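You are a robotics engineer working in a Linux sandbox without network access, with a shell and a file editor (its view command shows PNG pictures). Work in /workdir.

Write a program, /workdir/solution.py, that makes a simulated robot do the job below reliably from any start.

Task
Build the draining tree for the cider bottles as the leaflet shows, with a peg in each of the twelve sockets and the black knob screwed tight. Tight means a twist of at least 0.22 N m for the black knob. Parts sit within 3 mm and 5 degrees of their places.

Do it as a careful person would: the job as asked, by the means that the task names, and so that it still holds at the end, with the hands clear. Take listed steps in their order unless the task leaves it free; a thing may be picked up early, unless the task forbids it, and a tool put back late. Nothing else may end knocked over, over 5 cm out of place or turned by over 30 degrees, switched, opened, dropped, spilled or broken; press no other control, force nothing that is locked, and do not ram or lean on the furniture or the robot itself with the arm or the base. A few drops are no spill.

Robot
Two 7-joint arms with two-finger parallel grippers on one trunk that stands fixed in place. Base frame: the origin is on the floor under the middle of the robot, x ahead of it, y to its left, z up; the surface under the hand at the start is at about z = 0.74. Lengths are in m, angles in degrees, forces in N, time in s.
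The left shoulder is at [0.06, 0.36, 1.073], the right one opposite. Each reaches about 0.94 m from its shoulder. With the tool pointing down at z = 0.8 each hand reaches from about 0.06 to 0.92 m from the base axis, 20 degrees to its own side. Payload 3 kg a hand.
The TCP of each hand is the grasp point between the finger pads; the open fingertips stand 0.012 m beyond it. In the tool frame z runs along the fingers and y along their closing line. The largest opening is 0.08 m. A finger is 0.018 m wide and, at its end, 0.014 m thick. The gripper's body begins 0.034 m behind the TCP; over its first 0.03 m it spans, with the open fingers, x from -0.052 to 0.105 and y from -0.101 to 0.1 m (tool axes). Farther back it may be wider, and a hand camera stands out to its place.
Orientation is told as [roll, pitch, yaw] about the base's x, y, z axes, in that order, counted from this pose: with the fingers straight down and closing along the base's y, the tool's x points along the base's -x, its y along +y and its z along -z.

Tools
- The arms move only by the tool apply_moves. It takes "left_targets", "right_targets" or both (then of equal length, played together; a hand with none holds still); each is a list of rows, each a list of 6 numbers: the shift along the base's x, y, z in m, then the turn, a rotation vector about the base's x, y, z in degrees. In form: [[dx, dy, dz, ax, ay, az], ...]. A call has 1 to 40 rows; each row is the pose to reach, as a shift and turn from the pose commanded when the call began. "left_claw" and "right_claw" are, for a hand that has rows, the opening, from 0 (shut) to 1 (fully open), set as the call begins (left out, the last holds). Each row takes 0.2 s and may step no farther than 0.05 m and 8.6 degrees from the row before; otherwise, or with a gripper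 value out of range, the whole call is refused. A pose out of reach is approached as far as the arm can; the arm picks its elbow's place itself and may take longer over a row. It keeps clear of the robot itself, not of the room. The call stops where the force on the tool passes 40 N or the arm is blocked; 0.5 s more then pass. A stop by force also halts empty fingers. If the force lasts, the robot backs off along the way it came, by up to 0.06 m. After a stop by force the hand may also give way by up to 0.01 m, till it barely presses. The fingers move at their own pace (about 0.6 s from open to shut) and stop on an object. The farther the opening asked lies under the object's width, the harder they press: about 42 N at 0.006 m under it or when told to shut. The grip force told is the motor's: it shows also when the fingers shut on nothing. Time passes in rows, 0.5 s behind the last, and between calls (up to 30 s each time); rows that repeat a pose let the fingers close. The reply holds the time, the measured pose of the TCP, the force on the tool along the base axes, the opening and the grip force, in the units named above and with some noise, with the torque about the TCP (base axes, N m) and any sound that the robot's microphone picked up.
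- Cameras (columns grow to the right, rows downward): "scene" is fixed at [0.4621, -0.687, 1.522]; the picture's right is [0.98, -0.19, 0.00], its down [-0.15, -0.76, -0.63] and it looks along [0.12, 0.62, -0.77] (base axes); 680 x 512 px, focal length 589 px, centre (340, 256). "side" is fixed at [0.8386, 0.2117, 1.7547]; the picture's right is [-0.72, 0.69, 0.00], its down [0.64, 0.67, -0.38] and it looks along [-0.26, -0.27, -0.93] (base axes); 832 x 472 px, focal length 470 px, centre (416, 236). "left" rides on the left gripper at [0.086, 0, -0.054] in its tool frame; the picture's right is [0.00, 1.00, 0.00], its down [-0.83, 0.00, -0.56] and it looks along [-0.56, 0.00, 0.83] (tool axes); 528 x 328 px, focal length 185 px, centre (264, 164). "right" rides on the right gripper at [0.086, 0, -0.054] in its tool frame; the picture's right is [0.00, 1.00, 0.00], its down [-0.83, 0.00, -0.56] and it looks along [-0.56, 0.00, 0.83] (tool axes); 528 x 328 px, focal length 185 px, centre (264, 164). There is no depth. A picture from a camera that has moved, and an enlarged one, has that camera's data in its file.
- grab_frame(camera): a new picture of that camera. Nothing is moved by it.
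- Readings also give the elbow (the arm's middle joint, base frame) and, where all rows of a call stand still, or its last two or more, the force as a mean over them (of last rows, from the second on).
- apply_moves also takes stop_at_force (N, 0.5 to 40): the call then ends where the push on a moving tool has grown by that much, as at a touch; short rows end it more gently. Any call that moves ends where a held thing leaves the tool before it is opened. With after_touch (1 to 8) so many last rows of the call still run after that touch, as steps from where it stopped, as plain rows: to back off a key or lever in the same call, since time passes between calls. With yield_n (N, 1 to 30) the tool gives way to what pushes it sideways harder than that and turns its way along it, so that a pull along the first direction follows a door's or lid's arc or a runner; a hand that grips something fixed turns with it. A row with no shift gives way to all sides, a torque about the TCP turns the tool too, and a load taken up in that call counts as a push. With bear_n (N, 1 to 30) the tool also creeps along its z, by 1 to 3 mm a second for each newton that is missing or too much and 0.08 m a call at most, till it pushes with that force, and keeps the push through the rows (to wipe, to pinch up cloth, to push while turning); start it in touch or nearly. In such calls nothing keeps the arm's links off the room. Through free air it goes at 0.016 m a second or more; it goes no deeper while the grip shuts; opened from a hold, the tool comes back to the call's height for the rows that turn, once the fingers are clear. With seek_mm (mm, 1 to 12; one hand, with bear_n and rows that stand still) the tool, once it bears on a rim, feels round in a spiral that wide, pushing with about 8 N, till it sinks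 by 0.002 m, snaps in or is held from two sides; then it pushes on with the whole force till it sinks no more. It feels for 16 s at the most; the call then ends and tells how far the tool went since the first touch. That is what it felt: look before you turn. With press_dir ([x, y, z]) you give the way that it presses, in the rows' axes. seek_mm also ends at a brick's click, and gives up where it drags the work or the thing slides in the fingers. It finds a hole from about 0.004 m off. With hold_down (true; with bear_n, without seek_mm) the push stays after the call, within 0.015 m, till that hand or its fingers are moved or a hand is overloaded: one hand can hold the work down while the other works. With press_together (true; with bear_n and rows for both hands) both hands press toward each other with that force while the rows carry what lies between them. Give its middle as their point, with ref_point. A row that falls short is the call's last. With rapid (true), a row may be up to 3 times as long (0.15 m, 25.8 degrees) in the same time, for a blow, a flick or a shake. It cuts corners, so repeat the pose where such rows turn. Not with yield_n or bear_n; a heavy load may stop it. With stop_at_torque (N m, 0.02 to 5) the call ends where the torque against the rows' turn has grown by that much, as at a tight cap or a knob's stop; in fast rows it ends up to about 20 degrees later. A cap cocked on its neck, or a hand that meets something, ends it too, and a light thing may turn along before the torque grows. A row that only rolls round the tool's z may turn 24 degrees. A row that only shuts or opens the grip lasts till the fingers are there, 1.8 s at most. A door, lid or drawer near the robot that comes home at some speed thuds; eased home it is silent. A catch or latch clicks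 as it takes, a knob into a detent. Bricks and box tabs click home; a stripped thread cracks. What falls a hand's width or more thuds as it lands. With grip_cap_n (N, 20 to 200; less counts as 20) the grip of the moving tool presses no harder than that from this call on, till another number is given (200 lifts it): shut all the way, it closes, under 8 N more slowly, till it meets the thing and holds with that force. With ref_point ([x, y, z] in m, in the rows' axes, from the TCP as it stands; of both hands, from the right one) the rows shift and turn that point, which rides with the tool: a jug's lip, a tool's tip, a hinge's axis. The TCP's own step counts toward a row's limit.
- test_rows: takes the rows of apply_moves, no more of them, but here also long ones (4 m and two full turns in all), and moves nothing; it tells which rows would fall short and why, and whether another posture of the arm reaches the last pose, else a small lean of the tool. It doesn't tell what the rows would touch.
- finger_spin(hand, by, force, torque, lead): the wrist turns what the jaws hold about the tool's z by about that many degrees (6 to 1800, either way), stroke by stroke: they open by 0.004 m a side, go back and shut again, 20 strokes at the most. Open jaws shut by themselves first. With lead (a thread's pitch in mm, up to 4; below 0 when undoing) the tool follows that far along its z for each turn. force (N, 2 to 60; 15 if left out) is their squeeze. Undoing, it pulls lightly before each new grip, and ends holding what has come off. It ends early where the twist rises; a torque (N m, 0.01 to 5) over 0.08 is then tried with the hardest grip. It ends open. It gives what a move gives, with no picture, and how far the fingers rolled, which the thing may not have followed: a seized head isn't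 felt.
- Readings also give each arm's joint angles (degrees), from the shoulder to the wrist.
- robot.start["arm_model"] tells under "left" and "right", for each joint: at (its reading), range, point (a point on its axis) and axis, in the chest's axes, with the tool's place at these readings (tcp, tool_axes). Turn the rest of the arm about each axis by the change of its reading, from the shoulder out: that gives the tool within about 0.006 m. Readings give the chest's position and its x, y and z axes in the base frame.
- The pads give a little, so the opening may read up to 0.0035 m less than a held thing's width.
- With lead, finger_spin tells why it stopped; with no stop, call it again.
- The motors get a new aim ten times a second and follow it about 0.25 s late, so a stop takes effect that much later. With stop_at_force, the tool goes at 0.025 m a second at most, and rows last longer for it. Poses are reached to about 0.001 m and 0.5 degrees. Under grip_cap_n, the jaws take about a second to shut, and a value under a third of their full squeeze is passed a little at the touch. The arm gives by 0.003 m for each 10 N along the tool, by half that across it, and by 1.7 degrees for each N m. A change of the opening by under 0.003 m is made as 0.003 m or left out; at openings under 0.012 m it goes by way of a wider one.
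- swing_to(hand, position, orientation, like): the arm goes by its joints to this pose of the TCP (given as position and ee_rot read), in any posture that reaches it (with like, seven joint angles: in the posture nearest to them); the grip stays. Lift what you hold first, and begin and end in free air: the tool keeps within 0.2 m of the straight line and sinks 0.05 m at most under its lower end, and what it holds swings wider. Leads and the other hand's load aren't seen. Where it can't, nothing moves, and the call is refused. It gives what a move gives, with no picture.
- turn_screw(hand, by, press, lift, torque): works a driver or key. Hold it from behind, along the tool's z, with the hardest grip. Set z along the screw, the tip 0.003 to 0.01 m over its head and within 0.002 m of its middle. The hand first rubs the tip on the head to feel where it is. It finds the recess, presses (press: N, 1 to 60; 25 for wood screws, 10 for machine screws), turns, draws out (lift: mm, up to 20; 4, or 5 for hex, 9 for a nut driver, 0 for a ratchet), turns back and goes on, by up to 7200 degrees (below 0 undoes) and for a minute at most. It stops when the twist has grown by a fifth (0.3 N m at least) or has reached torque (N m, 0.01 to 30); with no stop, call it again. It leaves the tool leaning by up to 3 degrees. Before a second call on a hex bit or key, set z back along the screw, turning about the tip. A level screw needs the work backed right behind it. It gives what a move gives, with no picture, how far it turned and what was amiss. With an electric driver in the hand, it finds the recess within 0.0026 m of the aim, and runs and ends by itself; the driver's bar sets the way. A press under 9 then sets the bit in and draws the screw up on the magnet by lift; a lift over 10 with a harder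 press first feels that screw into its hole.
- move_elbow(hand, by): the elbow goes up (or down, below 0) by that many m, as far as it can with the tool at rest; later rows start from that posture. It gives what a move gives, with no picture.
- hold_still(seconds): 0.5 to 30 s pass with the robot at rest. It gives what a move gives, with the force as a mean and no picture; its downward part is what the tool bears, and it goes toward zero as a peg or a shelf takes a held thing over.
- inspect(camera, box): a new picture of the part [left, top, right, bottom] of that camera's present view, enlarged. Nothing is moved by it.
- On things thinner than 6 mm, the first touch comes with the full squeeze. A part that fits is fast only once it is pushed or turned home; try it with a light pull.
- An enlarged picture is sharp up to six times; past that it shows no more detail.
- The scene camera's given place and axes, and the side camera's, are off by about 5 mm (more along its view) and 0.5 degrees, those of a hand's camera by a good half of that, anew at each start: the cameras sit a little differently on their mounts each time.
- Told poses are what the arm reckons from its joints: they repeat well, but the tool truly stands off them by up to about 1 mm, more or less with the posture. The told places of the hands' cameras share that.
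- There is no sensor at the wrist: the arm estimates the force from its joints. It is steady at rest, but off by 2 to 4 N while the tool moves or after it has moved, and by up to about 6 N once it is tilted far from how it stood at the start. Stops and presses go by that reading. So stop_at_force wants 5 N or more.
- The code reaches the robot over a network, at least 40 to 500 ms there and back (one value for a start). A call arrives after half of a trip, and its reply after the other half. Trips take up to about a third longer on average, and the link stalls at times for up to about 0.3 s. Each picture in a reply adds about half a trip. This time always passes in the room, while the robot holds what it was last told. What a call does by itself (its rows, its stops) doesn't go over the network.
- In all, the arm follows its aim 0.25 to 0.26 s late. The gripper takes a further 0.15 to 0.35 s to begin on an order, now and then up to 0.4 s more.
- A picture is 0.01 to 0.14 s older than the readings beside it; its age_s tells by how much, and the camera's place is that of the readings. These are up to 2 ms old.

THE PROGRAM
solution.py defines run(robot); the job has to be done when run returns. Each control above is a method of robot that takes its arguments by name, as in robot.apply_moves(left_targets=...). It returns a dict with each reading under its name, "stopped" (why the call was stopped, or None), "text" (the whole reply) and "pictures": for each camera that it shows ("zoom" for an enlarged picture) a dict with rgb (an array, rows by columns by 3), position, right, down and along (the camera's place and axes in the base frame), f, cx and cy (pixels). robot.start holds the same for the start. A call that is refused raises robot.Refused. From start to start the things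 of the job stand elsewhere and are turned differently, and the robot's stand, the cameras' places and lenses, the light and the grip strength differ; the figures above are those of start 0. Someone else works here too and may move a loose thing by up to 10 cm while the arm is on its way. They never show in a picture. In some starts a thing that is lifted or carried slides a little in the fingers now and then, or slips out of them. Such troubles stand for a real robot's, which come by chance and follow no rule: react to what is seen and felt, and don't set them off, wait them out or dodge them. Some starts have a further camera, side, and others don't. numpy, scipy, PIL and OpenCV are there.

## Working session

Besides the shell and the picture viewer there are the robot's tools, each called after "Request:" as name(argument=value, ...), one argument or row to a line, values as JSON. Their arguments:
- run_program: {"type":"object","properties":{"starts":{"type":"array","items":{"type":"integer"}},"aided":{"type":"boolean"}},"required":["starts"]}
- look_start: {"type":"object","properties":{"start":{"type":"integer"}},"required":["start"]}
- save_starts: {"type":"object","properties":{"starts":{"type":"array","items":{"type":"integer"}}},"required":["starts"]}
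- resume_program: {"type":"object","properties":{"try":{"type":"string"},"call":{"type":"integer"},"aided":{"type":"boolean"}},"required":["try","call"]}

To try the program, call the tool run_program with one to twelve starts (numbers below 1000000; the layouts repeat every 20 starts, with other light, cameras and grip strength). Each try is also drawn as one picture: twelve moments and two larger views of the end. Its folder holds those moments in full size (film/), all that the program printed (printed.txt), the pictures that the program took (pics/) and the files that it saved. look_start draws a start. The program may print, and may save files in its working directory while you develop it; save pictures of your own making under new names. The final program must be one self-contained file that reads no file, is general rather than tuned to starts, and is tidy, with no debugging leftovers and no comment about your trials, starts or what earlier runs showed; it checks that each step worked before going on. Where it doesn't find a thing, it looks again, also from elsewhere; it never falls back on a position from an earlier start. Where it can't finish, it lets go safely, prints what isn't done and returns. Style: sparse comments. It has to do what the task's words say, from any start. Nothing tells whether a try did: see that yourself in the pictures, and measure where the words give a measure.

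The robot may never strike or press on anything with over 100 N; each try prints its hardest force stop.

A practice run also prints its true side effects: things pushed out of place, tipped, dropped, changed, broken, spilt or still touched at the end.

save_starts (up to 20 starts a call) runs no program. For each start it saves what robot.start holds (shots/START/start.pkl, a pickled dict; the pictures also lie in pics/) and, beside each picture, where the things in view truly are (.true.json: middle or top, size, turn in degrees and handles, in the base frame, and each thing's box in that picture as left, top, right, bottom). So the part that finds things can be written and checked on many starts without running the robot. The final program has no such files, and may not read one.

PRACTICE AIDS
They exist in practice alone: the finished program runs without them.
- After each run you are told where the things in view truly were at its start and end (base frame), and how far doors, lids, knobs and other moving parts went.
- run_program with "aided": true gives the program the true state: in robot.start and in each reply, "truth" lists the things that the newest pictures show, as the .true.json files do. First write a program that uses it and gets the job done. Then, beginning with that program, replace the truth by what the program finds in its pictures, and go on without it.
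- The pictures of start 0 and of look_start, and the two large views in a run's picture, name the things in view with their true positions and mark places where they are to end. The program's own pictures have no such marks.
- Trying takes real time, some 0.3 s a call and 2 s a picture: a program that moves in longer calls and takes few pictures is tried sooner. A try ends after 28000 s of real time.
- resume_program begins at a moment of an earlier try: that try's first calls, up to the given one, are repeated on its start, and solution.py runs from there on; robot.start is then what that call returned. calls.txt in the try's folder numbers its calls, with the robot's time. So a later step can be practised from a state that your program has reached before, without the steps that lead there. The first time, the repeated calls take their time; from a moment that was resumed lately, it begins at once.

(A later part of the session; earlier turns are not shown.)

```bash
cd /workdir && wc -l src/*.py && cat src/a_math.py src/b_shapes.py
```

```text
   78 src/a_math.py
  216 src/b_shapes.py
  251 src/c_vision.py
   73 src/k_kin.py
  161 src/l_plan.py
  100 src/m_hand.py
  411 src/n_job.py
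   94 src/z_debug.py
 1384 total
"""Builds the bottle draining tree: hub, six pegs, spacer, hub, washer, knob, six pegs."""
from collections import namedtuple
from copy import copy
from functools import cached_property

import cv2
import numpy as np
from scipy.ndimage import gaussian_filter1d
from scipy.sparse.csgraph import dijkstra
from scipy.spatial import cKDTree
from scipy.spatial.transform import Rotation

HANDS = ("left", "right")
UP = np.array([0.0, 0.0, 1.0])
DOWNWARD = np.diag([-1.0, 1.0, -1.0])


# ---------------------------------------------------------------- geometry

def unit(v):
    v = np.asarray(v, float)
    return v / np.maximum(np.linalg.norm(v, axis=-1, keepdims=True), 1e-12)


def norm(v):
    return np.linalg.norm(v, axis=-1)


def rot(vector):
    return Rotation.from_rotvec(np.array(vector, float), degrees=True).as_matrix()


def rotvec(R):
    return Rotation.from_matrix(R).as_rotvec(degrees=True)


def pose(p=(0, 0, 0), R=np.eye(3)):
    T = np.eye(4)
    T[:3, :3], T[:3, 3] = R, p
    return T


def inv(T):
    return pose(-T[:3, :3].T @ T[:3, 3], T[:3, :3].T)


def apply(T, points):
    return np.asarray(points, float) @ T[:3, :3].T + T[:3, 3]


def spin(angle):
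    return pose(R=rot([0, 0, angle]))


def rise(height):
    return pose([0, 0, height])


def tool(heading, tilt):
    """Fingers lean by tilt toward heading; a positive tilt lowers the camera's side."""
    return rot([0, 0, heading]) @ rot([0, -tilt, 0]) @ DOWNWARD


def yaw_of(T):
    return np.degrees(np.arctan2(T[1, 0], T[0, 0]))


def lean_of(T):
    return np.degrees(np.arccos(np.clip(T[2, 2], -1, 1)))


def along(direction, distances):
    """Shifts by each of the distances, as poses."""
    return np.array([pose(np.asarray(direction) * d) for d in distances])


def wrap(angle, period):
    return (angle + period / 2) % period - period / 2


# ---------------------------------------------------------------- colours

def ramp(value, low, high):
    return np.clip((value - low) / (high - low), 0, 1)


def excess(rgb, a, b):
    return (rgb[..., a] - rgb[..., b]) / (rgb[..., a] + rgb[..., b] + 10)


def red(rgb):
    return ramp(excess(rgb, 0, 1), 0.16, 0.3)


def yellow(rgb):
    return ramp(excess(rgb, 1, 2) - 1.3 * np.abs(excess(rgb, 0, 1)), 0.06, 0.14)


def blue(rgb):
    return ramp(excess(rgb, 2, 1), 0.075, 0.13)


def black(rgb):
    return ramp(rgb.max(-1), 125, 80) * ramp(np.abs(excess(rgb, 0, 2)), 0.14, 0.07)


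def warm(rgb):
    return ramp(excess(rgb, 0, 2), -0.08, 0.02) * ramp(rgb[..., 0], 35, 70)


def enamel(rgb):
    return np.maximum(warm(rgb), ramp(rgb[..., 0], 120, 145))


def wood(rgb):
    return ramp(excess(rgb, 0, 2), 0.07, 0.15) * (1 - red(rgb))


def table_colour(rgb):
    return ramp(excess(rgb, 2, 0), 0.03, 0.08)


def any_colour(rgb):
    return np.ones(rgb.shape[:-1], np.float32)


# ---------------------------------------------------------------- shapes

class Shape:
    """A union of cylinders (end, end, radius), boxes (low, high) and bare edges (end, end, way inward).

    alike tells how much the shape's colour just outside an edge speaks against that edge,
    rough how far the true edge may lie from the shape's.
    """

    def __init__(self, colour, cylinders=(), boxes=(), edges=(), spacing=0.0015, alike=1.0, rough=0.0005):
        self.colour, self.spacing, self.alike, self.rough = colour, spacing, alike, rough
        self.edges = np.array(edges, float)
        self.cylinders = [(np.array(a, float), np.array(b, float), r) for a, b, r in cylinders]
        self.boxes = [(np.array(a, float), np.array(b, float)) for a, b in boxes]

    @cached_property
    def middle(self):
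        return (self.balls[:, :3].min(0) + self.balls[:, :3].max(0)) / 2

    @cached_property
    def radius(self):
        return (norm(self.balls[:, :3] - self.middle) + self.balls[:, 3]).max() + 0.001

    @cached_property
    def balls(self):
        """Rows of (x, y, z, radius) that stand for the shape as an obstacle."""
        rows = []
        for a, b, r in self.cylinders:
            axis, length = unit(b - a), norm(b - a)
            e1 = unit(np.cross(axis, [0.3, 1, 0]))
            t = np.linspace(0, 2 * np.pi, int(1000 * r) + 2, endpoint=False)[:, None]
            ring = r * (np.cos(t) * e1 + np.sin(t) * np.cross(axis, e1))
            steps = int(length / 0.007) + 2
            if r < 0.01:
                rows += [[*(a + d * axis), r] for d in np.linspace(r, length - r, steps)]
            for centre in np.linspace(a, b, 2 if r < 0.01 else steps):
                rows += [[*p, 0] for p in centre + ring]
        for low, high in self.boxes:
            ticks = [np.linspace(a, b, int((b - a) / (4 * self.spacing)) + 2) for a, b in zip(low, high)]
            rows += [[*p, 0] for p in np.stack(np.meshgrid(*ticks), -1).reshape(-1, 3)]
        return np.array(rows)

    def hits(self, eye, rays):
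        """Distance at which each ray enters the shape."""
        first = np.full(len(rays), np.inf)
        for a, b, r in self.cylinders:
            axis, w = unit(b - a), eye - a
            h, rate = w @ axis, rays @ axis + 1e-12
            square, half = np.maximum(1 - rate ** 2, 1e-12), rays @ w - rate * h
            root = np.sqrt(np.maximum(half ** 2 - square * (w @ w - h * h - r * r), 0))
            caps = np.stack([-h / rate, (norm(b - a) - h) / rate])
            enter = np.maximum((-half - root) / square, caps.min(0))
            leave = np.minimum((-half + root) / square, caps.max(0))
            first = np.where((enter < leave) & (leave > 0), np.minimum(first, enter), first)
        for low, high in self.boxes:
            t = (np.stack([low, high])[:, None] - eye) / (rays + 1e-12)
            enter, leave = t.min(0).max(1), t.max(0).min(1)
            first = np.where((enter < leave) & (leave > 0), np.minimum(first, enter), first)
        return first

    def outline(self, eye):
        """Points of the silhouette seen from eye, and the way outward at each."""
        points, tangents, inner = [], [], []

        def line(a, b, inside):
            n = np.clip(int(norm(b - a) / self.spacing), 1, 24)
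            points.append(a + (np.arange(n)[:, None] + 0.5) / n * (b - a))
            tangents.append(np.tile(b - a, (n, 1)))
            inner.append(points[-1] + inside)

        for a, b, r in self.cylinders:
            axis = unit(b - a)
            w = eye - a - (eye - a) @ axis * axis + 1e-9
            e1 = unit(w)
            e2 = np.cross(axis, e1)
            c = min(r / norm(w), 1)
            for side in (1, -1):
                out = r * (c * e1 + side * np.sqrt(1 - c * c) * e2)
                line(a + out, b + out, -out)
            t = np.linspace(0, 2 * np.pi, int(2 * np.pi * r / self.spacing) + 6, endpoint=False)[:, None]
            for end in (a, b):
                points.append(end + r * (np.cos(t) * e1 + np.sin(t) * e2))
                tangents.append(np.cos(t) * e2 - np.sin(t) * e1)
                inner.append(np.tile(end, (len(t), 1)))
        for low, high in self.boxes:
            for k, i, j in np.ndindex(3, 2, 2):
                a = low + (high - low) * np.roll([0, i, j], k)
                b = low + (high - low) * np.roll([1, i, j], k)
                line(a, b, (low + high - a - b) / 2)
        for edge in self.edges:
            line(*edge)
        points, tangents, inner = map(np.vstack, (points, tangents, inner))
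        out = unit(np.cross(tangents, points - eye))
        out *= np.sign(((points - inner) * out).sum(1, keepdims=True))
        keep = np.isinf(self.hits(eye, unit(points + 0.0002 * out - eye)))
        keep &= np.isinf(self.hits(eye, unit(points + 0.001 * out - eye)))
        return points[keep], out[keep]


def upright(*steps):
    return [((0, 0, low), (0, 0, high), r) for low, high, r in steps]


TABLE = 0.74
BOSS_TOP, SHOULDER, ROD_TOP = 0.030, 0.2125, 0.232
PEG_LENGTH, SOCKET_DEPTH = 0.11, 0.030
HEIGHTS = {"hub": 0.066, "spacer": 0.045, "washer": 0.010, "knob": 0.034}
LEAFLET_LEAN = pose(R=rot([0, 28.5, 0]))
SOCKETS = [spin(60 * k) @ pose([0.0363, 0, 0.0342], rot([0, 35, 0])) for k in range(6)]
HOLES = [pose([x, y, 0.004]) for x in (-0.048, 0, 0.048) for y in (-0.024, 0.024)]

SHAPES = {
    "hub": Shape(red, upright((0, 0.066, 0.0129), (0, 0.005, 0.025))
                 + [(apply(S, [0, 0, -0.034]), S[:3, 3], 0.0083) for S in SOCKETS]),
    "spacer": Shape(blue, upright((0, 0.045, 0.013))),
    "washer": Shape(yellow, upright((0, 0.010, 0.017))),
    "knob": Shape(black, upright((0, 0.0192, 0.0119), (0.0192, 0.0318, 0.0194), (0.0318, 0.034, 0.017)), rough=0.0011),
    "peg": Shape(wood, upright((0.0017, 0.1083, 0.005), (0, PEG_LENGTH, 0.0037)), alike=0.6),
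    "dish": Shape(enamel, upright((0.021, 0.022, 0.1088)), spacing=0.005),
    "rod": Shape(any_colour, upright((BOSS_TOP, SHOULDER, 0.006), (SHOULDER, 0.2315, 0.004)), alike=0),
    "block": Shape(wood, boxes=[((-0.07, -0.044, 0), (0.07, 0.044, 0.03))], spacing=0.003),
    "leaflet": Shape(warm, boxes=[((-0.001, -0.21, 0), (0.001, 0.21, 0.3))], spacing=0.005),
}


def mirrored(boxes):
    return boxes + [((a[0], -b[1], a[2]), (b[0], -a[1], b[2])) for a, b in boxes]


PAD_CORNERS = np.array([[8.7, 0, 9.0], [8.7, 9.33, 9.0], [8.7, 9.33, -6.05],
                        [8.7, 8.17, -6.05], [-8.7, 8.17, -6.05], [-8.7, 0, -6.05]]) / 1000


def pads(gap):
    """The straight edges of the black finger pads, as the hand camera sees them."""
    edges = []
    for side in (1, -1):
        c = (PAD_CORNERS + [0, gap / 2, 0]) * [1, side, 1]
        for i, inward in ((0, (0, 0, -1)), (1, (0, -side, 0)), (3, (0, -side, 0)), (4, (1, 0, 0))):
            edges.append((0.88 * c[i] + 0.12 * c[i + 1], 0.12 * c[i] + 0.88 * c[i + 1], inward))
    return Shape(black, edges=edges, spacing=0.0005)


def gripper(gap):
    y = gap / 2
    fingers = [((-0.009, y, -0.006), (0.009, y + 0.014, 0.012)),
               ((-0.0105, y + 0.005, -0.02), (0.0105, y + 0.022, -0.006)),
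               ((-0.0105, y, -0.036), (0.0105, y + 0.027, -0.02))]
    body = [((-0.021, -0.102, -0.11), (0.021, 0.102, -0.034)),
            ((-0.052, -0.015, -0.081), (-0.021, 0.015, -0.044)),
            ((0.021, -0.009, -0.102), (0.078, 0.009, -0.064)),
            ((-0.046, -0.046, -0.26), (0.046, 0.046, -0.105)),
            ((-0.04, -0.1, -0.155), (0.04, 0.1, -0.1))]
    return Shape(any_colour, boxes=mirrored(fingers) + body, spacing=0.05)


Body = namedtuple("Body", "shape T")


class Thing:
    """Something on the table; base is the block or the dish that carries it."""

    def __init__(self, kind, T, base=None):
        self.kind, self.shape, self.T, self.base = kind, SHAPES[kind], T, base

    @property
    def points(self):
        return apply(self.T, self.shape.balls[:, :3])
```

```bash
cd /workdir && cat src/c_vision.py
```

```text
# ---------------------------------------------------------------- pictures

class View:
    """A picture with its camera's pose, and the bodies that may hide things in it."""

    def __init__(self, picture, camera, gain=1.0, blockers=()):
        self.rgb = np.asarray(picture["rgb"], np.float32) * np.float32(gain)
        self.f, self.centre = picture["f"], np.array([picture["cx"], picture["cy"]])
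        self.size = np.array(self.rgb.shape[1::-1])
        self.camera, self.eye, self.blockers = camera, camera[:3, 3], list(blockers)
        self.smooth, self.maps = cv2.GaussianBlur(self.rgb, (0, 0), 0.8), {}

    def project(self, points):
        q = (points - self.eye) @ self.camera[:3, :3]
        return self.centre + self.f * q[..., :2] / np.maximum(q[..., 2:], 1e-4)

    def ray(self, pixels):
        return unit((pixels - self.centre) / self.f @ self.camera[:3, :2].T + self.camera[:3, 2])

    def ground(self, pixels, z):
        rays = self.ray(pixels)
        return self.eye + rays * (z - self.eye[2]) / np.minimum(rays[..., 2:], -1e-3)

    def inside(self, pixels, border=0):
        return ((pixels > border) & (pixels < self.size - border)).all(-1)

    def sees(self, points):
        seen = self.inside(self.project(points), 3)
        rays, distance = unit(points - self.eye), norm(points - self.eye)
        for body in self.blockers:
            eye = apply(inv(body.T), self.eye)
            local = rays @ body.T[:3, :3]
            near = seen & (norm(np.cross(local, body.shape.middle - eye)) < body.shape.radius)
            if near.any():
                seen[near] = body.shape.hits(eye, local[near]) > distance[near]
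        return seen

    def overlooks(self, points):
        """Whether the camera looks down on the points steeply enough to tell their place."""
        return unit(self.eye - points)[..., 2] > 0.45

    def without(self, *things):
        view = copy(self)
        view.blockers = [b for b in self.blockers if not any(b is t for t in things)]
        return view

    def colour_map(self, colour):
        if colour not in self.maps:
            self.maps[colour] = colour(self.smooth).astype(np.float32)
        return self.maps[colour]

    def outline(self, shape, T):
        points, out = shape.outline(apply(inv(T), self.eye))
        seen = self.sees(apply(T, points + 0.001 * out)) & self.sees(apply(T, points - 0.001 * out))
        return points[seen], out[seen]

    def coverage(self, colour):
        """The colour map, and which of its pixels aren't hidden."""
        pixels = np.stack(np.meshgrid(*[np.arange(2, n, 4.0) for n in self.size]), -1)
        seen = self.sees(self.ground(pixels.reshape(-1, 2), TABLE + 0.002))
        return self.colour_map(colour), cv2.resize(seen.reshape(pixels.shape[:2]).astype(np.float32), tuple(self.size))


def sample(image, pixels):
    pixels = np.clip(pixels - 0.5, -10, 5000).astype(np.float32)
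    return cv2.remap(image, pixels[..., 0], pixels[..., 1], cv2.INTER_LINEAR, borderMode=cv2.BORDER_REPLICATE)


def contrast(a, b):
    """From 0 to 1: how plainly two colours differ."""
    difference = np.square(a - b).sum(-1)
    return difference / (difference + np.square(0.04 * (a + b).sum(-1) / 2 + 5))


def vote(views, shape, T, shifts, band):
    """For each shift of the pose: how well the shape's colour ends in an edge at its outline."""
    total, count = np.zeros(len(shifts)), 0
    for view in views:
        points, out = view.outline(shape, T)
        if len(points):
            every = slice(None, None, 1 + len(points) // 170)
            inner, outer = (view.project(apply(T, (points + b * out)[every]) + shifts[:, None]) for b in (-band, band))
            colour = view.colour_map(shape.colour)
            edge = contrast(sample(view.smooth, inner), sample(view.smooth, outer))
            total += (sample(colour, inner) * (1 + edge) - shape.alike * sample(colour, outer)).sum(1) / 2
            count += inner.shape[1]
    return total / (count + 10)


def sweep(views, shape, poses, shifts, band=0.002, penalty=0.0):
    """The best of the poses and shifts, and its vote."""
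    votes = np.array([vote(views, shape, T, shifts, band) for T in poses]) - penalty
    i, j = np.unravel_index(votes.argmax(), votes.shape)
    return pose(shifts[j]) @ poses[i], votes[i, j]


def grid(reach, step, a=(1, 0, 0), b=(0, 1, 0)):
    t = np.arange(-round(reach / step), round(reach / step) + 1) * step
    return (t[:, None, None] * np.array(a) + t[None, :, None] * np.array(b)).reshape(-1, 3)


def find_edges(view, shape, pixels, normals, reach):
    """How far along each normal the shape's edge lies, and whether there is one."""
    step, pad = 0.5, 8
    t = np.arange(-int(reach / step) - pad, int(reach / step) + pad + 1) * step
    lines = pixels[:, None] + t[:, None] * normals[:, None]
    across = normals[:, None, ::-1] * [1, -1]
    profile = sum(sample(view.rgb, lines + k * across) for k in (-1.2, 0, 1.2)) / 3
    slope = norm(gaussian_filter1d(profile, 1.0 / step, axis=1, order=1)) / step
    colour = shape.colour(gaussian_filter1d(profile, 0.7 / step, axis=1))
    score = np.sqrt(slope) * (0.3 + 0.7 * np.maximum(np.roll(colour, 5, 1) - shape.alike * np.roll(colour, -5, 1), 0))
    score *= (slope >= np.roll(slope, 1, 1)) & (slope > np.roll(slope, -1, 1)) & (slope > 1.5)
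    score *= 1 - 0.5 * (t / t[-1]) ** 2
    i, j = np.arange(len(pixels)), score[:, pad:-pad].argmax(1) + pad
    a, b, c = slope[i, j - 1], slope[i, j], slope[i, j + 1]
    return t[j] + step * 0.5 * (a - c) / np.minimum(a - 2 * b + c, -1e-6), score[i, j] > 0.5


GNC = 0
def fit(views, parts, sigma, frame, reaches=(0.003, 0.002, 0.001, 0.0006)):
    """Moves the (shape, pose) parts as one, about frame, till their outlines lie on the edges.

    sigma tells how far they may shift (m) and turn (degrees). Returns the motion and the
    share of the visible outline that lies on an edge.
    """
    def motion(z):
        return frame @ pose(z[:3] * sigma[:3], rot(z[3:] * sigma[3:])) @ inv(frame)

    sigma, z = np.array(sigma, float), np.zeros(6)
    for reach in reaches:
        M, nudged = motion(z), [motion(z + 1e-3 * e) for e in np.eye(6)]
        gaps, slopes, slack, wanted = [], [], [], 0
        for view in views:
            for shape, T in parts:
                points, out = view.outline(shape, M @ T)
                if len(points) == 0:
                    continue
                pixels = view.project(apply(M @ T, points))
                normals = unit(view.project(apply(M @ T, points + 1e-4 * out)) - pixels)
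                scale = view.f / np.median(norm(apply(M @ T, points) - view.eye))
                offset, found = find_edges(view, shape, pixels, normals, max(2.0, reach * scale))
                moved = np.stack([view.project(apply(N @ T, points)) - pixels for N in nudged], 2)
                slopes.append((moved * normals[..., None]).sum(1)[found] / 1e-3)
                gaps.append(offset[found])
                slack.append(np.full(found.sum(), max(1.0, shape.rough * scale)))
                wanted += len(points)
        if sum(map(len, gaps)) < 8:
            return M, 0.0
        gaps, J, slack = np.concatenate(gaps), np.vstack(slopes), np.concatenate(slack)
        step = np.zeros(6)
        for k in range(8):
            error = J @ step - gaps
            spread = max(0.4, 1.48 * np.median(np.abs(error)), GNC * reach * scale * 0.8 ** k)
            weight = 1 / (1 + (error / (1.5 * spread)) ** 2) ** 2 / (8 * spread ** 2)
            step = np.linalg.solve(J.T @ (weight[:, None] * J) + np.eye(6), J.T @ (weight * gaps) - z)
        z = z + step
    return motion(z), (np.abs(J @ step - gaps) < slack).sum() / max(wanted, 30)


MOUNT = pose([0.086, 0, -0.054], rot([0, -34.2, 0]) @ rot([0, 0, 90]))


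def mount_from_pads(picture, gap, gain):
    """The hand camera's pose in the tool frame, and how well the finger pads bear it out."""
    view = View(picture, MOUNT, gain)
    flat = grid(0.01, 0.001, MOUNT[:3, 0], MOUNT[:3, 1])
    shifts = np.vstack([flat + d * MOUNT[:3, 2] for d in np.arange(-0.012, 0.0121, 0.0015)])
    T, _ = sweep([view], pads(gap), [np.eye(4)], shifts, 0.001)
    M, share = fit([view], [(pads(gap), T)], [0.003] * 3 + [0.2] * 3, MOUNT, (0.0015, 0.001, 0.0006, 0.0005))
    return inv(M @ T) @ MOUNT, share


# ---------------------------------------------------------------- searching the table

CELL = 0.004
FLOOR = np.stack(np.meshgrid(np.arange(0.15, 1.2, CELL), np.arange(-0.8, 0.85, CELL), [0.0], indexing="ij"), -1)[:, :, 0]
TABLE_COLOUR = np.array([85.0, 105.0, 118.0])
TABLE_SIZE = np.array([0.7, 1.25])

# height and radius of the patch of colour, yaws to try, width of the band across the outline
Looks = namedtuple("Looks", "height radius yaws band")
LOOKS = {
    "dish": Looks(0.02, 0.105, [0], 0.006),
    "block": Looks(0.03, 0.05, range(0, 180, 6), 0.004),
    "hub": Looks(0.03, 0.03, range(0, 60, 10), 0.003),
    "spacer": Looks(0.025, 0.014, [0], 0.003),
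    "washer": Looks(0.008, 0.016, [0], 0.003),
    "knob": Looks(0.025, 0.019, [0], 0.003),
}


def white_balance(view):
    points = grid(0.2, 0.02, (1, 0, 0), (0, 2, 0)) + [0.65, 0, TABLE]
    rgb = sample(view.rgb, view.project(points[view.sees(points)])[None])[0]
    cool = excess(rgb, 2, 0)
    return TABLE_COLOUR / np.median(rgb[cool >= np.median(cool)], 0)


def plan_view(views, colour, height):
    """The colour's strength over the table's cells, as far as the views show them."""
    total, weight = 0, 1e-3
    for view in views:
        pixels = view.project(FLOOR + (TABLE + height) * UP)
        strength, seen = (sample(m, pixels) for m in view.coverage(colour))
        seen *= view.inside(pixels)
        total, weight = total + strength * seen, weight + seen
    return total / weight


def table_bounds(views):
    top = plan_view(views, table_colour, 0) > 0.5
    rows, columns = (np.flatnonzero(n > 0.08 * n.max()) for n in (top.sum(1), top.sum(0)))
    low, high = FLOOR[rows[0], columns[0], :2], FLOOR[rows[-1], columns[-1], :2]
    return low, np.maximum(high, low + TABLE_SIZE)


def patches(views, colour, height, radius, allowed, count):
    """Centres of the strongest patches of that colour and size."""
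    strength = plan_view(views, colour, height).astype(np.float32)
    sigma = 0.6 * radius / CELL
    peaks = cv2.GaussianBlur(strength, (0, 0), sigma) - cv2.GaussianBlur(strength, (0, 0), 1.7 * sigma)
    peaks *= allowed
    for _ in range(count):
        best = np.unravel_index(peaks.argmax(), peaks.shape)
        if peaks[best] < 0.03:
            return
        yield FLOOR[best] + TABLE * UP
        peaks *= norm(FLOOR - FLOOR[best]) > 1.2 * radius


def search(views, kind, allowed, count=5):
    """Places where a thing of that kind may stand, as (vote, pose), the likeliest first."""
    shape, looks, found = SHAPES[kind], LOOKS[kind], []
    for centre in patches(views, shape.colour, looks.height, looks.radius, allowed, count):
        shifts = grid(0.012 + looks.radius / 3, looks.band * 0.7)
        T, score = sweep(views, shape, [pose(centre) @ spin(a) for a in looks.yaws], shifts, looks.band)
        found.append((score, T))
    return sorted(found, key=lambda f: -f[0])


def search_leaflet(views, far_edge):
    found, shape = [], SHAPES["leaflet"]
    for x in far_edge - np.array([0.18, 0.3, 0.42]):
        for y in np.arange(-0.36, 0.4, 0.12):
            poses = [pose([x, y, TABLE]) @ spin(a) @ LEAFLET_LEAN for a in range(-20, 21, 5)]
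            found.append(sweep(views, shape, poses, grid(0.06, 0.012), 0.012))
    T = max(found, key=lambda f: f[1])[0]
    return sweep(views, shape, [T @ inv(LEAFLET_LEAN) @ spin(a) @ LEAFLET_LEAN for a in range(-4, 5)],
                 grid(0.024, 0.004), 0.004)
```

```bash
cd /workdir && cat src/k_kin.py src/l_plan.py src/m_hand.py
```

```text
# ---------------------------------------------------------------- arm model

STRAIGHT_ELBOW = 26
LINK_RADIUS = 0.075


class Chain:
    """Kinematics of one arm, for many postures at once (degrees)."""

    def __init__(self, start, name):
        model = start["arm_model"][name]
        chest = pose(start["chest position"], np.array(start["chest axes"]).T)
        self.at = np.array(model["at"])
        self.low, self.high = np.array(model["range"]).T
        self.low[3] = STRAIGHT_ELBOW
        self.points = apply(chest, model["point"])
        self.axes = unit(np.array(model["axis"]) @ chest[:3, :3].T)
        self.cross = np.array([np.cross(np.eye(3), a) for a in self.axes])
        axes = Rotation.from_matrix(np.array(model["tool_axes"]).T).as_matrix()
        self.tcp = chest @ pose(model["tcp"], axes)

    def forward(self, q):
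        angle = np.radians(q - self.at)[..., None, None]
        R, t = np.tile(np.eye(3), (len(q), 1, 1)), np.zeros((len(q), 3))
        points, axes = [], []
        for j, K in enumerate(self.cross):
            points.append(R @ self.points[j] + t)
            axes.append(R @ self.axes[j])
            R = R @ (np.eye(3) + np.sin(angle[:, j]) * K + (1 - np.cos(angle[:, j])) * (K @ K))
            t = points[-1] - R @ self.points[j]
        T = np.tile(np.eye(4), (len(q), 1, 1))
        T[:, :3, :3], T[:, :3, 3] = R, t
        return T @ self.tcp, np.stack(points, 1), np.stack(axes, 1)

    def solve(self, targets, q, rounds=30, ease=0.0):
        """Postures for the targets from the seeds q, and which of them get there."""
        q = np.array(q, float)
        weight = np.array([1, 1, 1, 0.25, 0.25, 0.25])
        for k in range(rounds + 1):
            T, points, axes = self.forward(q)
            turn = Rotation.from_matrix(targets[:, :3, :3] @ T[:, :3, :3].swapaxes(1, 2)).as_rotvec()
            error = np.hstack([targets[:, :3, 3] - T[:, :3, 3], turn]) * weight
            if k == rounds:
                return q, norm(error) < 0.001
            J = np.concatenate([np.cross(axes, T[:, None, :3, 3] - points), axes], 2) * weight
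            back = J @ np.linalg.inv(J.swapaxes(1, 2) @ J + 2e-4 * np.eye(6))
            step = np.degrees(back @ error[..., None])[..., 0]
            if ease and k < rounds - 4:
                pull = ease * self.relief(q)
                step += pull - (back @ (pull[:, None] @ J).swapaxes(1, 2))[..., 0]
            step /= np.maximum(1, np.abs(step).max(1, keepdims=True) / 25)
            q = np.clip(q + step, self.low + 1, self.high - 1)

    def margin(self, q):
        return np.minimum(q - self.low, self.high - q).min(-1)

    def relief(self, q):
        away = np.maximum(0, 30 - (q - self.low)) - np.maximum(0, 30 - (self.high - q))
        return away - q * [0, 0, 0.4, 0, 0.1, 0, 0]


def link_balls(joints):
    """Centres of balls of LINK_RADIUS along the arm, from the elbow to the last joint."""
    t = np.linspace(0, 1, 7)[:, None]
    forearm = joints[:, None, 3] * (1 - t) + joints[:, None, 5] * t
    return np.concatenate([forearm, joints[:, None, 6] * 0.5 + joints[:, None, 5] * 0.5], 1)


def read_pose(reading, name):
    R = Rotation.from_euler("xyz", reading[name + "_ee_rot"], degrees=True).as_matrix()
    return pose(reading[name + "_position"], R @ DOWNWARD)


# ---------------------------------------------------------------- planning

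CAMERA_BOX = (pose([0.092, 0, -0.064], MOUNT[:3, :3]), np.full(3, 0.0125))
CORNERS = np.array(list(np.ndindex(2, 2, 2))) * 2 - 1
FAR = 0.03
SAFE_HEIGHT = 1.14


class Room:
    """The obstacles for one arm."""

    def __init__(self, things, far_edge, extra=np.zeros((0, 4))):
        balls = [np.column_stack([t.points, t.shape.balls[:, 3] + 0.008 * (t.kind == "leaflet")]) for t in things]
        self.balls = np.vstack(balls + [extra])
        self.tree, self.far_edge = cKDTree(self.balls[:, :3]), far_edge

    def around(self, centres, radius):
        """Free space round balls with these centres, least over the last but one axis."""
        distance, nearest = self.tree.query(centres, distance_upper_bound=np.max(radius) + FAR + 0.1)
        free = distance - np.append(self.balls[:, 3], 0)[nearest]
        free = np.minimum(free, np.minimum(centres[..., 2] - TABLE, self.far_edge + 0.04 - centres[..., 0]))
        return np.minimum((free - radius).min(-1), FAR)

    def tool_space(self, poses, gap):
        """Free space round the gripper at each pose: for the fingers, and for the rest."""
        boxes = [(pose((a + b) / 2), (b - a) / 2) for a, b in gripper(gap).boxes] + [CAMERA_BOX]
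        near = self.balls[cKDTree(poses[:, :3, 3]).query(self.balls[:, :3])[0] < 0.4]
        local = (near[:, :3] - poses[:, None, :3, 3]) @ poses[:, :3, :3]
        slack = near[:, 3] + FAR
        which, ball = np.nonzero((np.abs(local[..., 0] - 0.027) < 0.083 + slack)
                                 & (np.abs(local[..., 1]) < 0.102 + slack) & (local[..., 2] < 0.012 + slack))
        local, free = local[which, ball], np.full((len(boxes), len(poses)), FAR)
        for row, (B, half) in zip(free, boxes):
            beyond = np.abs(apply(inv(B), local)) - half
            np.minimum.at(row, which, norm(np.maximum(beyond, 0)) - near[ball, 3])
            corners = apply(B, CORNERS * half) @ poses[:, :3, :3].swapaxes(1, 2) + poses[:, None, :3, 3]
            row[:] = np.minimum(row, np.minimum(corners[..., 2] - TABLE, self.far_edge + 0.04 - corners[..., 0]).min(1))
        return free[:6].min(0), free[6:].min(0)

    def space(self, chain, postures, gap, load=None):
        """Free space round the arm, the gripper and its load (balls in the tool frame)."""
        poses, joints, _ = chain.forward(postures)
        free = np.minimum(np.minimum(*self.tool_space(poses, gap)), self.around(link_balls(joints), LINK_RADIUS))
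        if load is not None:
            centres = load[:, :3] @ poses[:, :3, :3].swapaxes(1, 2) + poses[:, None, :3, 3]
            free = np.minimum(free, self.around(centres, load[:, 3]))
        return free


def rate_strokes(chain, now, room, strokes, gap):
    """Cost of each straight stroke (a row of tool poses), and the posture in which to begin it."""
    count, steps = strokes.shape[:2]
    fingers, body = (f.reshape(count, steps).min(1) for f in room.tool_space(strokes.reshape(-1, 4, 4), gap))
    cost = 150 * np.maximum(0.015 - body, 0) + 300 * np.maximum(0.005 - fingers, 0)
    free = np.flatnonzero((fingers > 0.001) & (body > 0.0025))
    result, postures = np.full(count, np.inf), np.zeros((count, 7))
    if len(free) == 0:
        return result, postures
    seeds = np.array([[0, 15, 0, 100, 0, 70, wrist] for wrist in (-150, -45, 60)], float)
    index = np.repeat(free, len(seeds))
    first, reached = chain.solve(strokes[index, 0], np.tile(seeds, (len(free), 1)), 24, ease=0.3)
    q, strain = first, np.zeros(len(index))
    for k in range(steps):
        previous = q
        q, ok = chain.solve(strokes[index, k], q, 4)
        links = room.around(link_balls(chain.forward(q)[1]), LINK_RADIUS)
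        reached &= ok & (links > 0.01) & (chain.margin(q) > 5) & (np.abs(q - previous).max(1) < 30)
        strain = np.maximum(strain, np.maximum(22 - chain.margin(q), 0) ** 2 / 100 + 50 * (FAR - links))
    total = cost[index] + strain + np.abs(first - now).max(1) / 250 + np.abs(first[:, 2]) / 80
    total = np.where(reached, total, np.inf).reshape(len(free), -1)
    result[free] = total.min(1)
    postures[free] = first.reshape(len(free), -1, 7)[np.arange(len(free)), total.argmin(1)]
    return result, postures


def ladder(chain, q, direction):
    """Postures that take the tool from q along direction, as far as the arm reaches."""
    T, rungs = chain.forward(q[None])[0], [q]
    for distance in (0.04, 0.09, 0.15, 0.22, 0.3):
        rungs.append(chain.solve(pose(distance * direction) @ T, rungs[-1][None], 8)[0][0])
    return rungs[1:]


def joint_line(a, b):
    return np.linspace(a, b, int(np.abs(b - a).max() / 2) + 3)


def route(chain, room, start, goal, gap, load, rest):
    """Postures that lead to goal along straight lines of the joints, clear of all things."""
    def passable(i, j, clearance):
        if (i, j) not in spaces:
            spaces[i, j] = room.space(chain, joint_line(stops[i], stops[j]), gap, load).min()
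        return spaces[i, j] > min(clearance, tight[i], tight[j])

    stops, spaces = [start, goal, rest], {}
    for q in (start, goal):
        rungs = ladder(chain, q, UP)
        stops += rungs + ladder(chain, q, -chain.forward(q[None])[0][0, :3, 2])[:3]
        stops += [np.append(r[:6], goal[6] if q is start else start[6]) for r in rungs[2::2]]
    scatter = np.random.default_rng(0).normal(0, 15, (16, 7))
    stops = np.clip(np.vstack([stops, np.linspace(start, goal, 16) * 0.7 + 0.3 * rest + scatter]), chain.low, chain.high)
    space = room.space(chain, stops, gap, load)
    tight = np.append(0.9 * space[:2] - 0.001, np.full(len(stops) - 2, np.inf))
    for clearance in (0.022, 0.014, 0.007):
        usable = np.append([True, True], space[2:] > clearance)
        costs = (np.abs(stops[:, None] - stops).max(2) + 40) * np.outer(usable, usable)
        while True:
            previous, way = dijkstra(costs, indices=0, return_predecessors=True)[1], [1]
            if previous[1] < 0:
                break
            while way[0] != 0:
                way.insert(0, previous[way[0]])
            blocked = next((leg for leg in zip(way, way[1:]) if not passable(*leg, clearance)), None)
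            if blocked is None:
                return stops[way[1:]]
            costs[blocked] = 0
    return None


# width between the pads, height of the grasp point on the part, tilts of the tool to try
Grasp = namedtuple("Grasp", "width height tilts")
GRASPS = {
    "hub": Grasp(0.026, 0.056, (0, 15, -15, 30, 45, 55)),
    "spacer": Grasp(0.026, 0.039, (0, 15, -15, 30, -30, 45)),
    "washer": Grasp(0.034, 0.0, (0, 15, -15, 30)),
    "knob": Grasp(0.039, 0.022, (0, 15, -15, 30)),
    "peg": Grasp(0.010, 0.088, (0, 15, 30, -15, 45, -30, 60)),
}
CLEARANCE = 0.015
HOVER = 0.04
LEAD = 0.025


def grip_pose(kind, tilt):
    """The tool's pose in the frame of a standing part."""
    a = np.radians(tilt)
    dip = 0.012 * np.cos(a) + 0.009 * abs(np.sin(a))
    height = max(GRASPS[kind].height, dip + (0.0435 if kind == "hub" else 0.0015))
    back = 0.0045 if tilt > 50 and kind == "hub" else 0
    return pose([-back, 0, height], tool(0, tilt))


def pick_strokes(part, grip, turns):
    top = max(TABLE + 0.15 - apply(part.T, grip[:3, 3])[2], HOVER + 0.01)
    heights = along(UP, [top, (top + HOVER) / 2, HOVER, HOVER / 2, 0])
    return np.array([heights @ part.T @ spin(a) @ grip for a in turns])


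def place_strokes(seat, grip, turns, entry, last):
    """The part comes along the seat's axis from entry plus the lead down to last."""
    heights = along(UP, np.linspace(entry + LEAD, last, 4 + int((entry - last) / 0.04)))
    return np.array([seat @ spin(a) @ heights @ grip for a in turns])


def lowest_on_rod(rod, seat, grip, gap):
    """How near to its seat the part can be taken before the rod meets the gripper."""
    heights = np.arange(0.24, -0.001, -0.002)
    blocked = Room([rod], np.inf).tool_space(seat @ along(UP, heights) @ grip, gap)[1] < 0.003
    return heights[blocked.argmax() - 1] if blocked.any() else 0.0


# ---------------------------------------------------------------- one hand

class Trouble(Exception):
    """A step went otherwise than planned."""


class Hand:
    def __init__(self, robot, name, reading):
        self.robot, self.name, self.reading = robot, name, reading
        self.chain = Chain(robot.start, name)
        self.side = 1 if name == "left" else -1
        self.lens = robot.start["pictures"][name]
        self.mount, self.gain = MOUNT, 1.0
        self.held, self.hold = None, None
        self.rest = self.posture_for(pose([0.4, 0.36 * self.side, 1.2], DOWNWARD))
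        self.parking = self.posture_for(pose([0.27, 0.62 * self.side, 1.16], tool(30 * self.side, 0)))

    @property
    def T(self):
        return read_pose(self.reading, self.name)

    @property
    def q(self):
        return np.array(self.reading[self.name + "_joint angles"], float)

    @property
    def gap(self):
        return self.reading[self.name + "_finger_gap"]

    def posture_for(self, T):
        q, reached = self.chain.solve(T[None], [[0, 15, 0, 100, 0, 70, 0]], 40, ease=0.3)
        return q[0] if reached[0] else None

    def call(self, control, **arguments):
        reply = getattr(self.robot, control)(**arguments)
        self.reading.update(reply)
        if self.held:
            self.held.T = self.T @ self.hold
        return reply

    def follow(self, poses, force=None):
        """Leads the tool through the poses. Tells whether it came to the end."""
        T = self.T
        rows = [[*(P[:3, 3] - T[:3, 3]).tolist(), *rotvec(P[:3, :3] @ T[:3, :3].T).tolist()] for P in poses]
        guard = {"stop_at_force": force} if force else {}
        return not self.call("apply_moves", **{self.name + "_targets": rows}, **guard)["stopped"]

    def move(self, goal, force=None, step=0.025):
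        return self.follow(straight(self.T, goal, step), force)

    def slide(self, goal, axis, force):
        """Steps onto the line through goal along axis, then goes down that line."""
        height = (self.T[:3, 3] - goal[:3, 3]) @ axis
        onto = pose(axis * height) @ goal
        return self.follow(straight(self.T, onto, 0.01) + straight(onto, goal, 0.012), force)

    def open(self, gap):
        self.call("apply_moves", **{self.name + "_targets": [[0] * 6], self.name + "_claw": min(gap / 0.08, 1)})

    def swing(self, goal):
        """Goes to a posture along the straight line of the joints."""
        line = joint_line(self.q, goal)
        poses = self.chain.forward(line)[0]
        p = poses[:, :3, 3]
        bulge = norm(p - np.linspace(p[0], p[-1], len(p))).max()
        if bulge > 0.14 or p[:, 2].min() < min(p[0, 2], p[-1, 2]) - 0.035:
            self.swing(line[len(line) // 2])
            return self.swing(goal)
        angles = Rotation.from_matrix(poses[-1, :3, :3] @ DOWNWARD).as_euler("xyz", degrees=True)
        try:
            done = not self.call("swing_to", hand=self.name, position=p[-1].tolist(),
                                 orientation=angles.tolist(), like=goal.tolist())["stopped"]
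        except self.robot.Refused:
            done = all(self.follow(poses[k:k + 40]) for k in range(1, len(poses), 40))
        if not done:
            raise Trouble("the arm was stopped on its way")

    def camera(self):
        return self.T @ self.mount

    def picture(self, points=None, margin=0.01):
        """The whole view, or the part of it round the points."""
        if points is None:
            return self.call("grab_frame", camera=self.name)["pictures"][self.name]
        view = View(self.lens, self.camera())
        pixels = view.project(points)
        border = view.f * margin / norm(points - view.eye).min()
        low, high = pixels.min(0) - border, pixels.max(0) + border
        half = np.minimum(max(((high - low) / view.size).max(), 1 / 6), 1) * view.size / 2
        centre = np.clip((low + high) / 2, half, view.size - half)
        box = np.round([*(centre - half), *(centre + half)]).astype(int).tolist()
        return self.call("inspect", camera=self.name, box=box)["pictures"]["zoom"]


def straight(a, b, step):
    shift, turn = b[:3, 3] - a[:3, 3], rotvec(b[:3, :3] @ a[:3, :3].T)
    n = int(max(norm(shift) / step, norm(turn) / 6)) + 1
    return [pose(a[:3, 3] + shift * k / n, rot(turn * k / n) @ a[:3, :3]) for k in range(1, n + 1)]
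```

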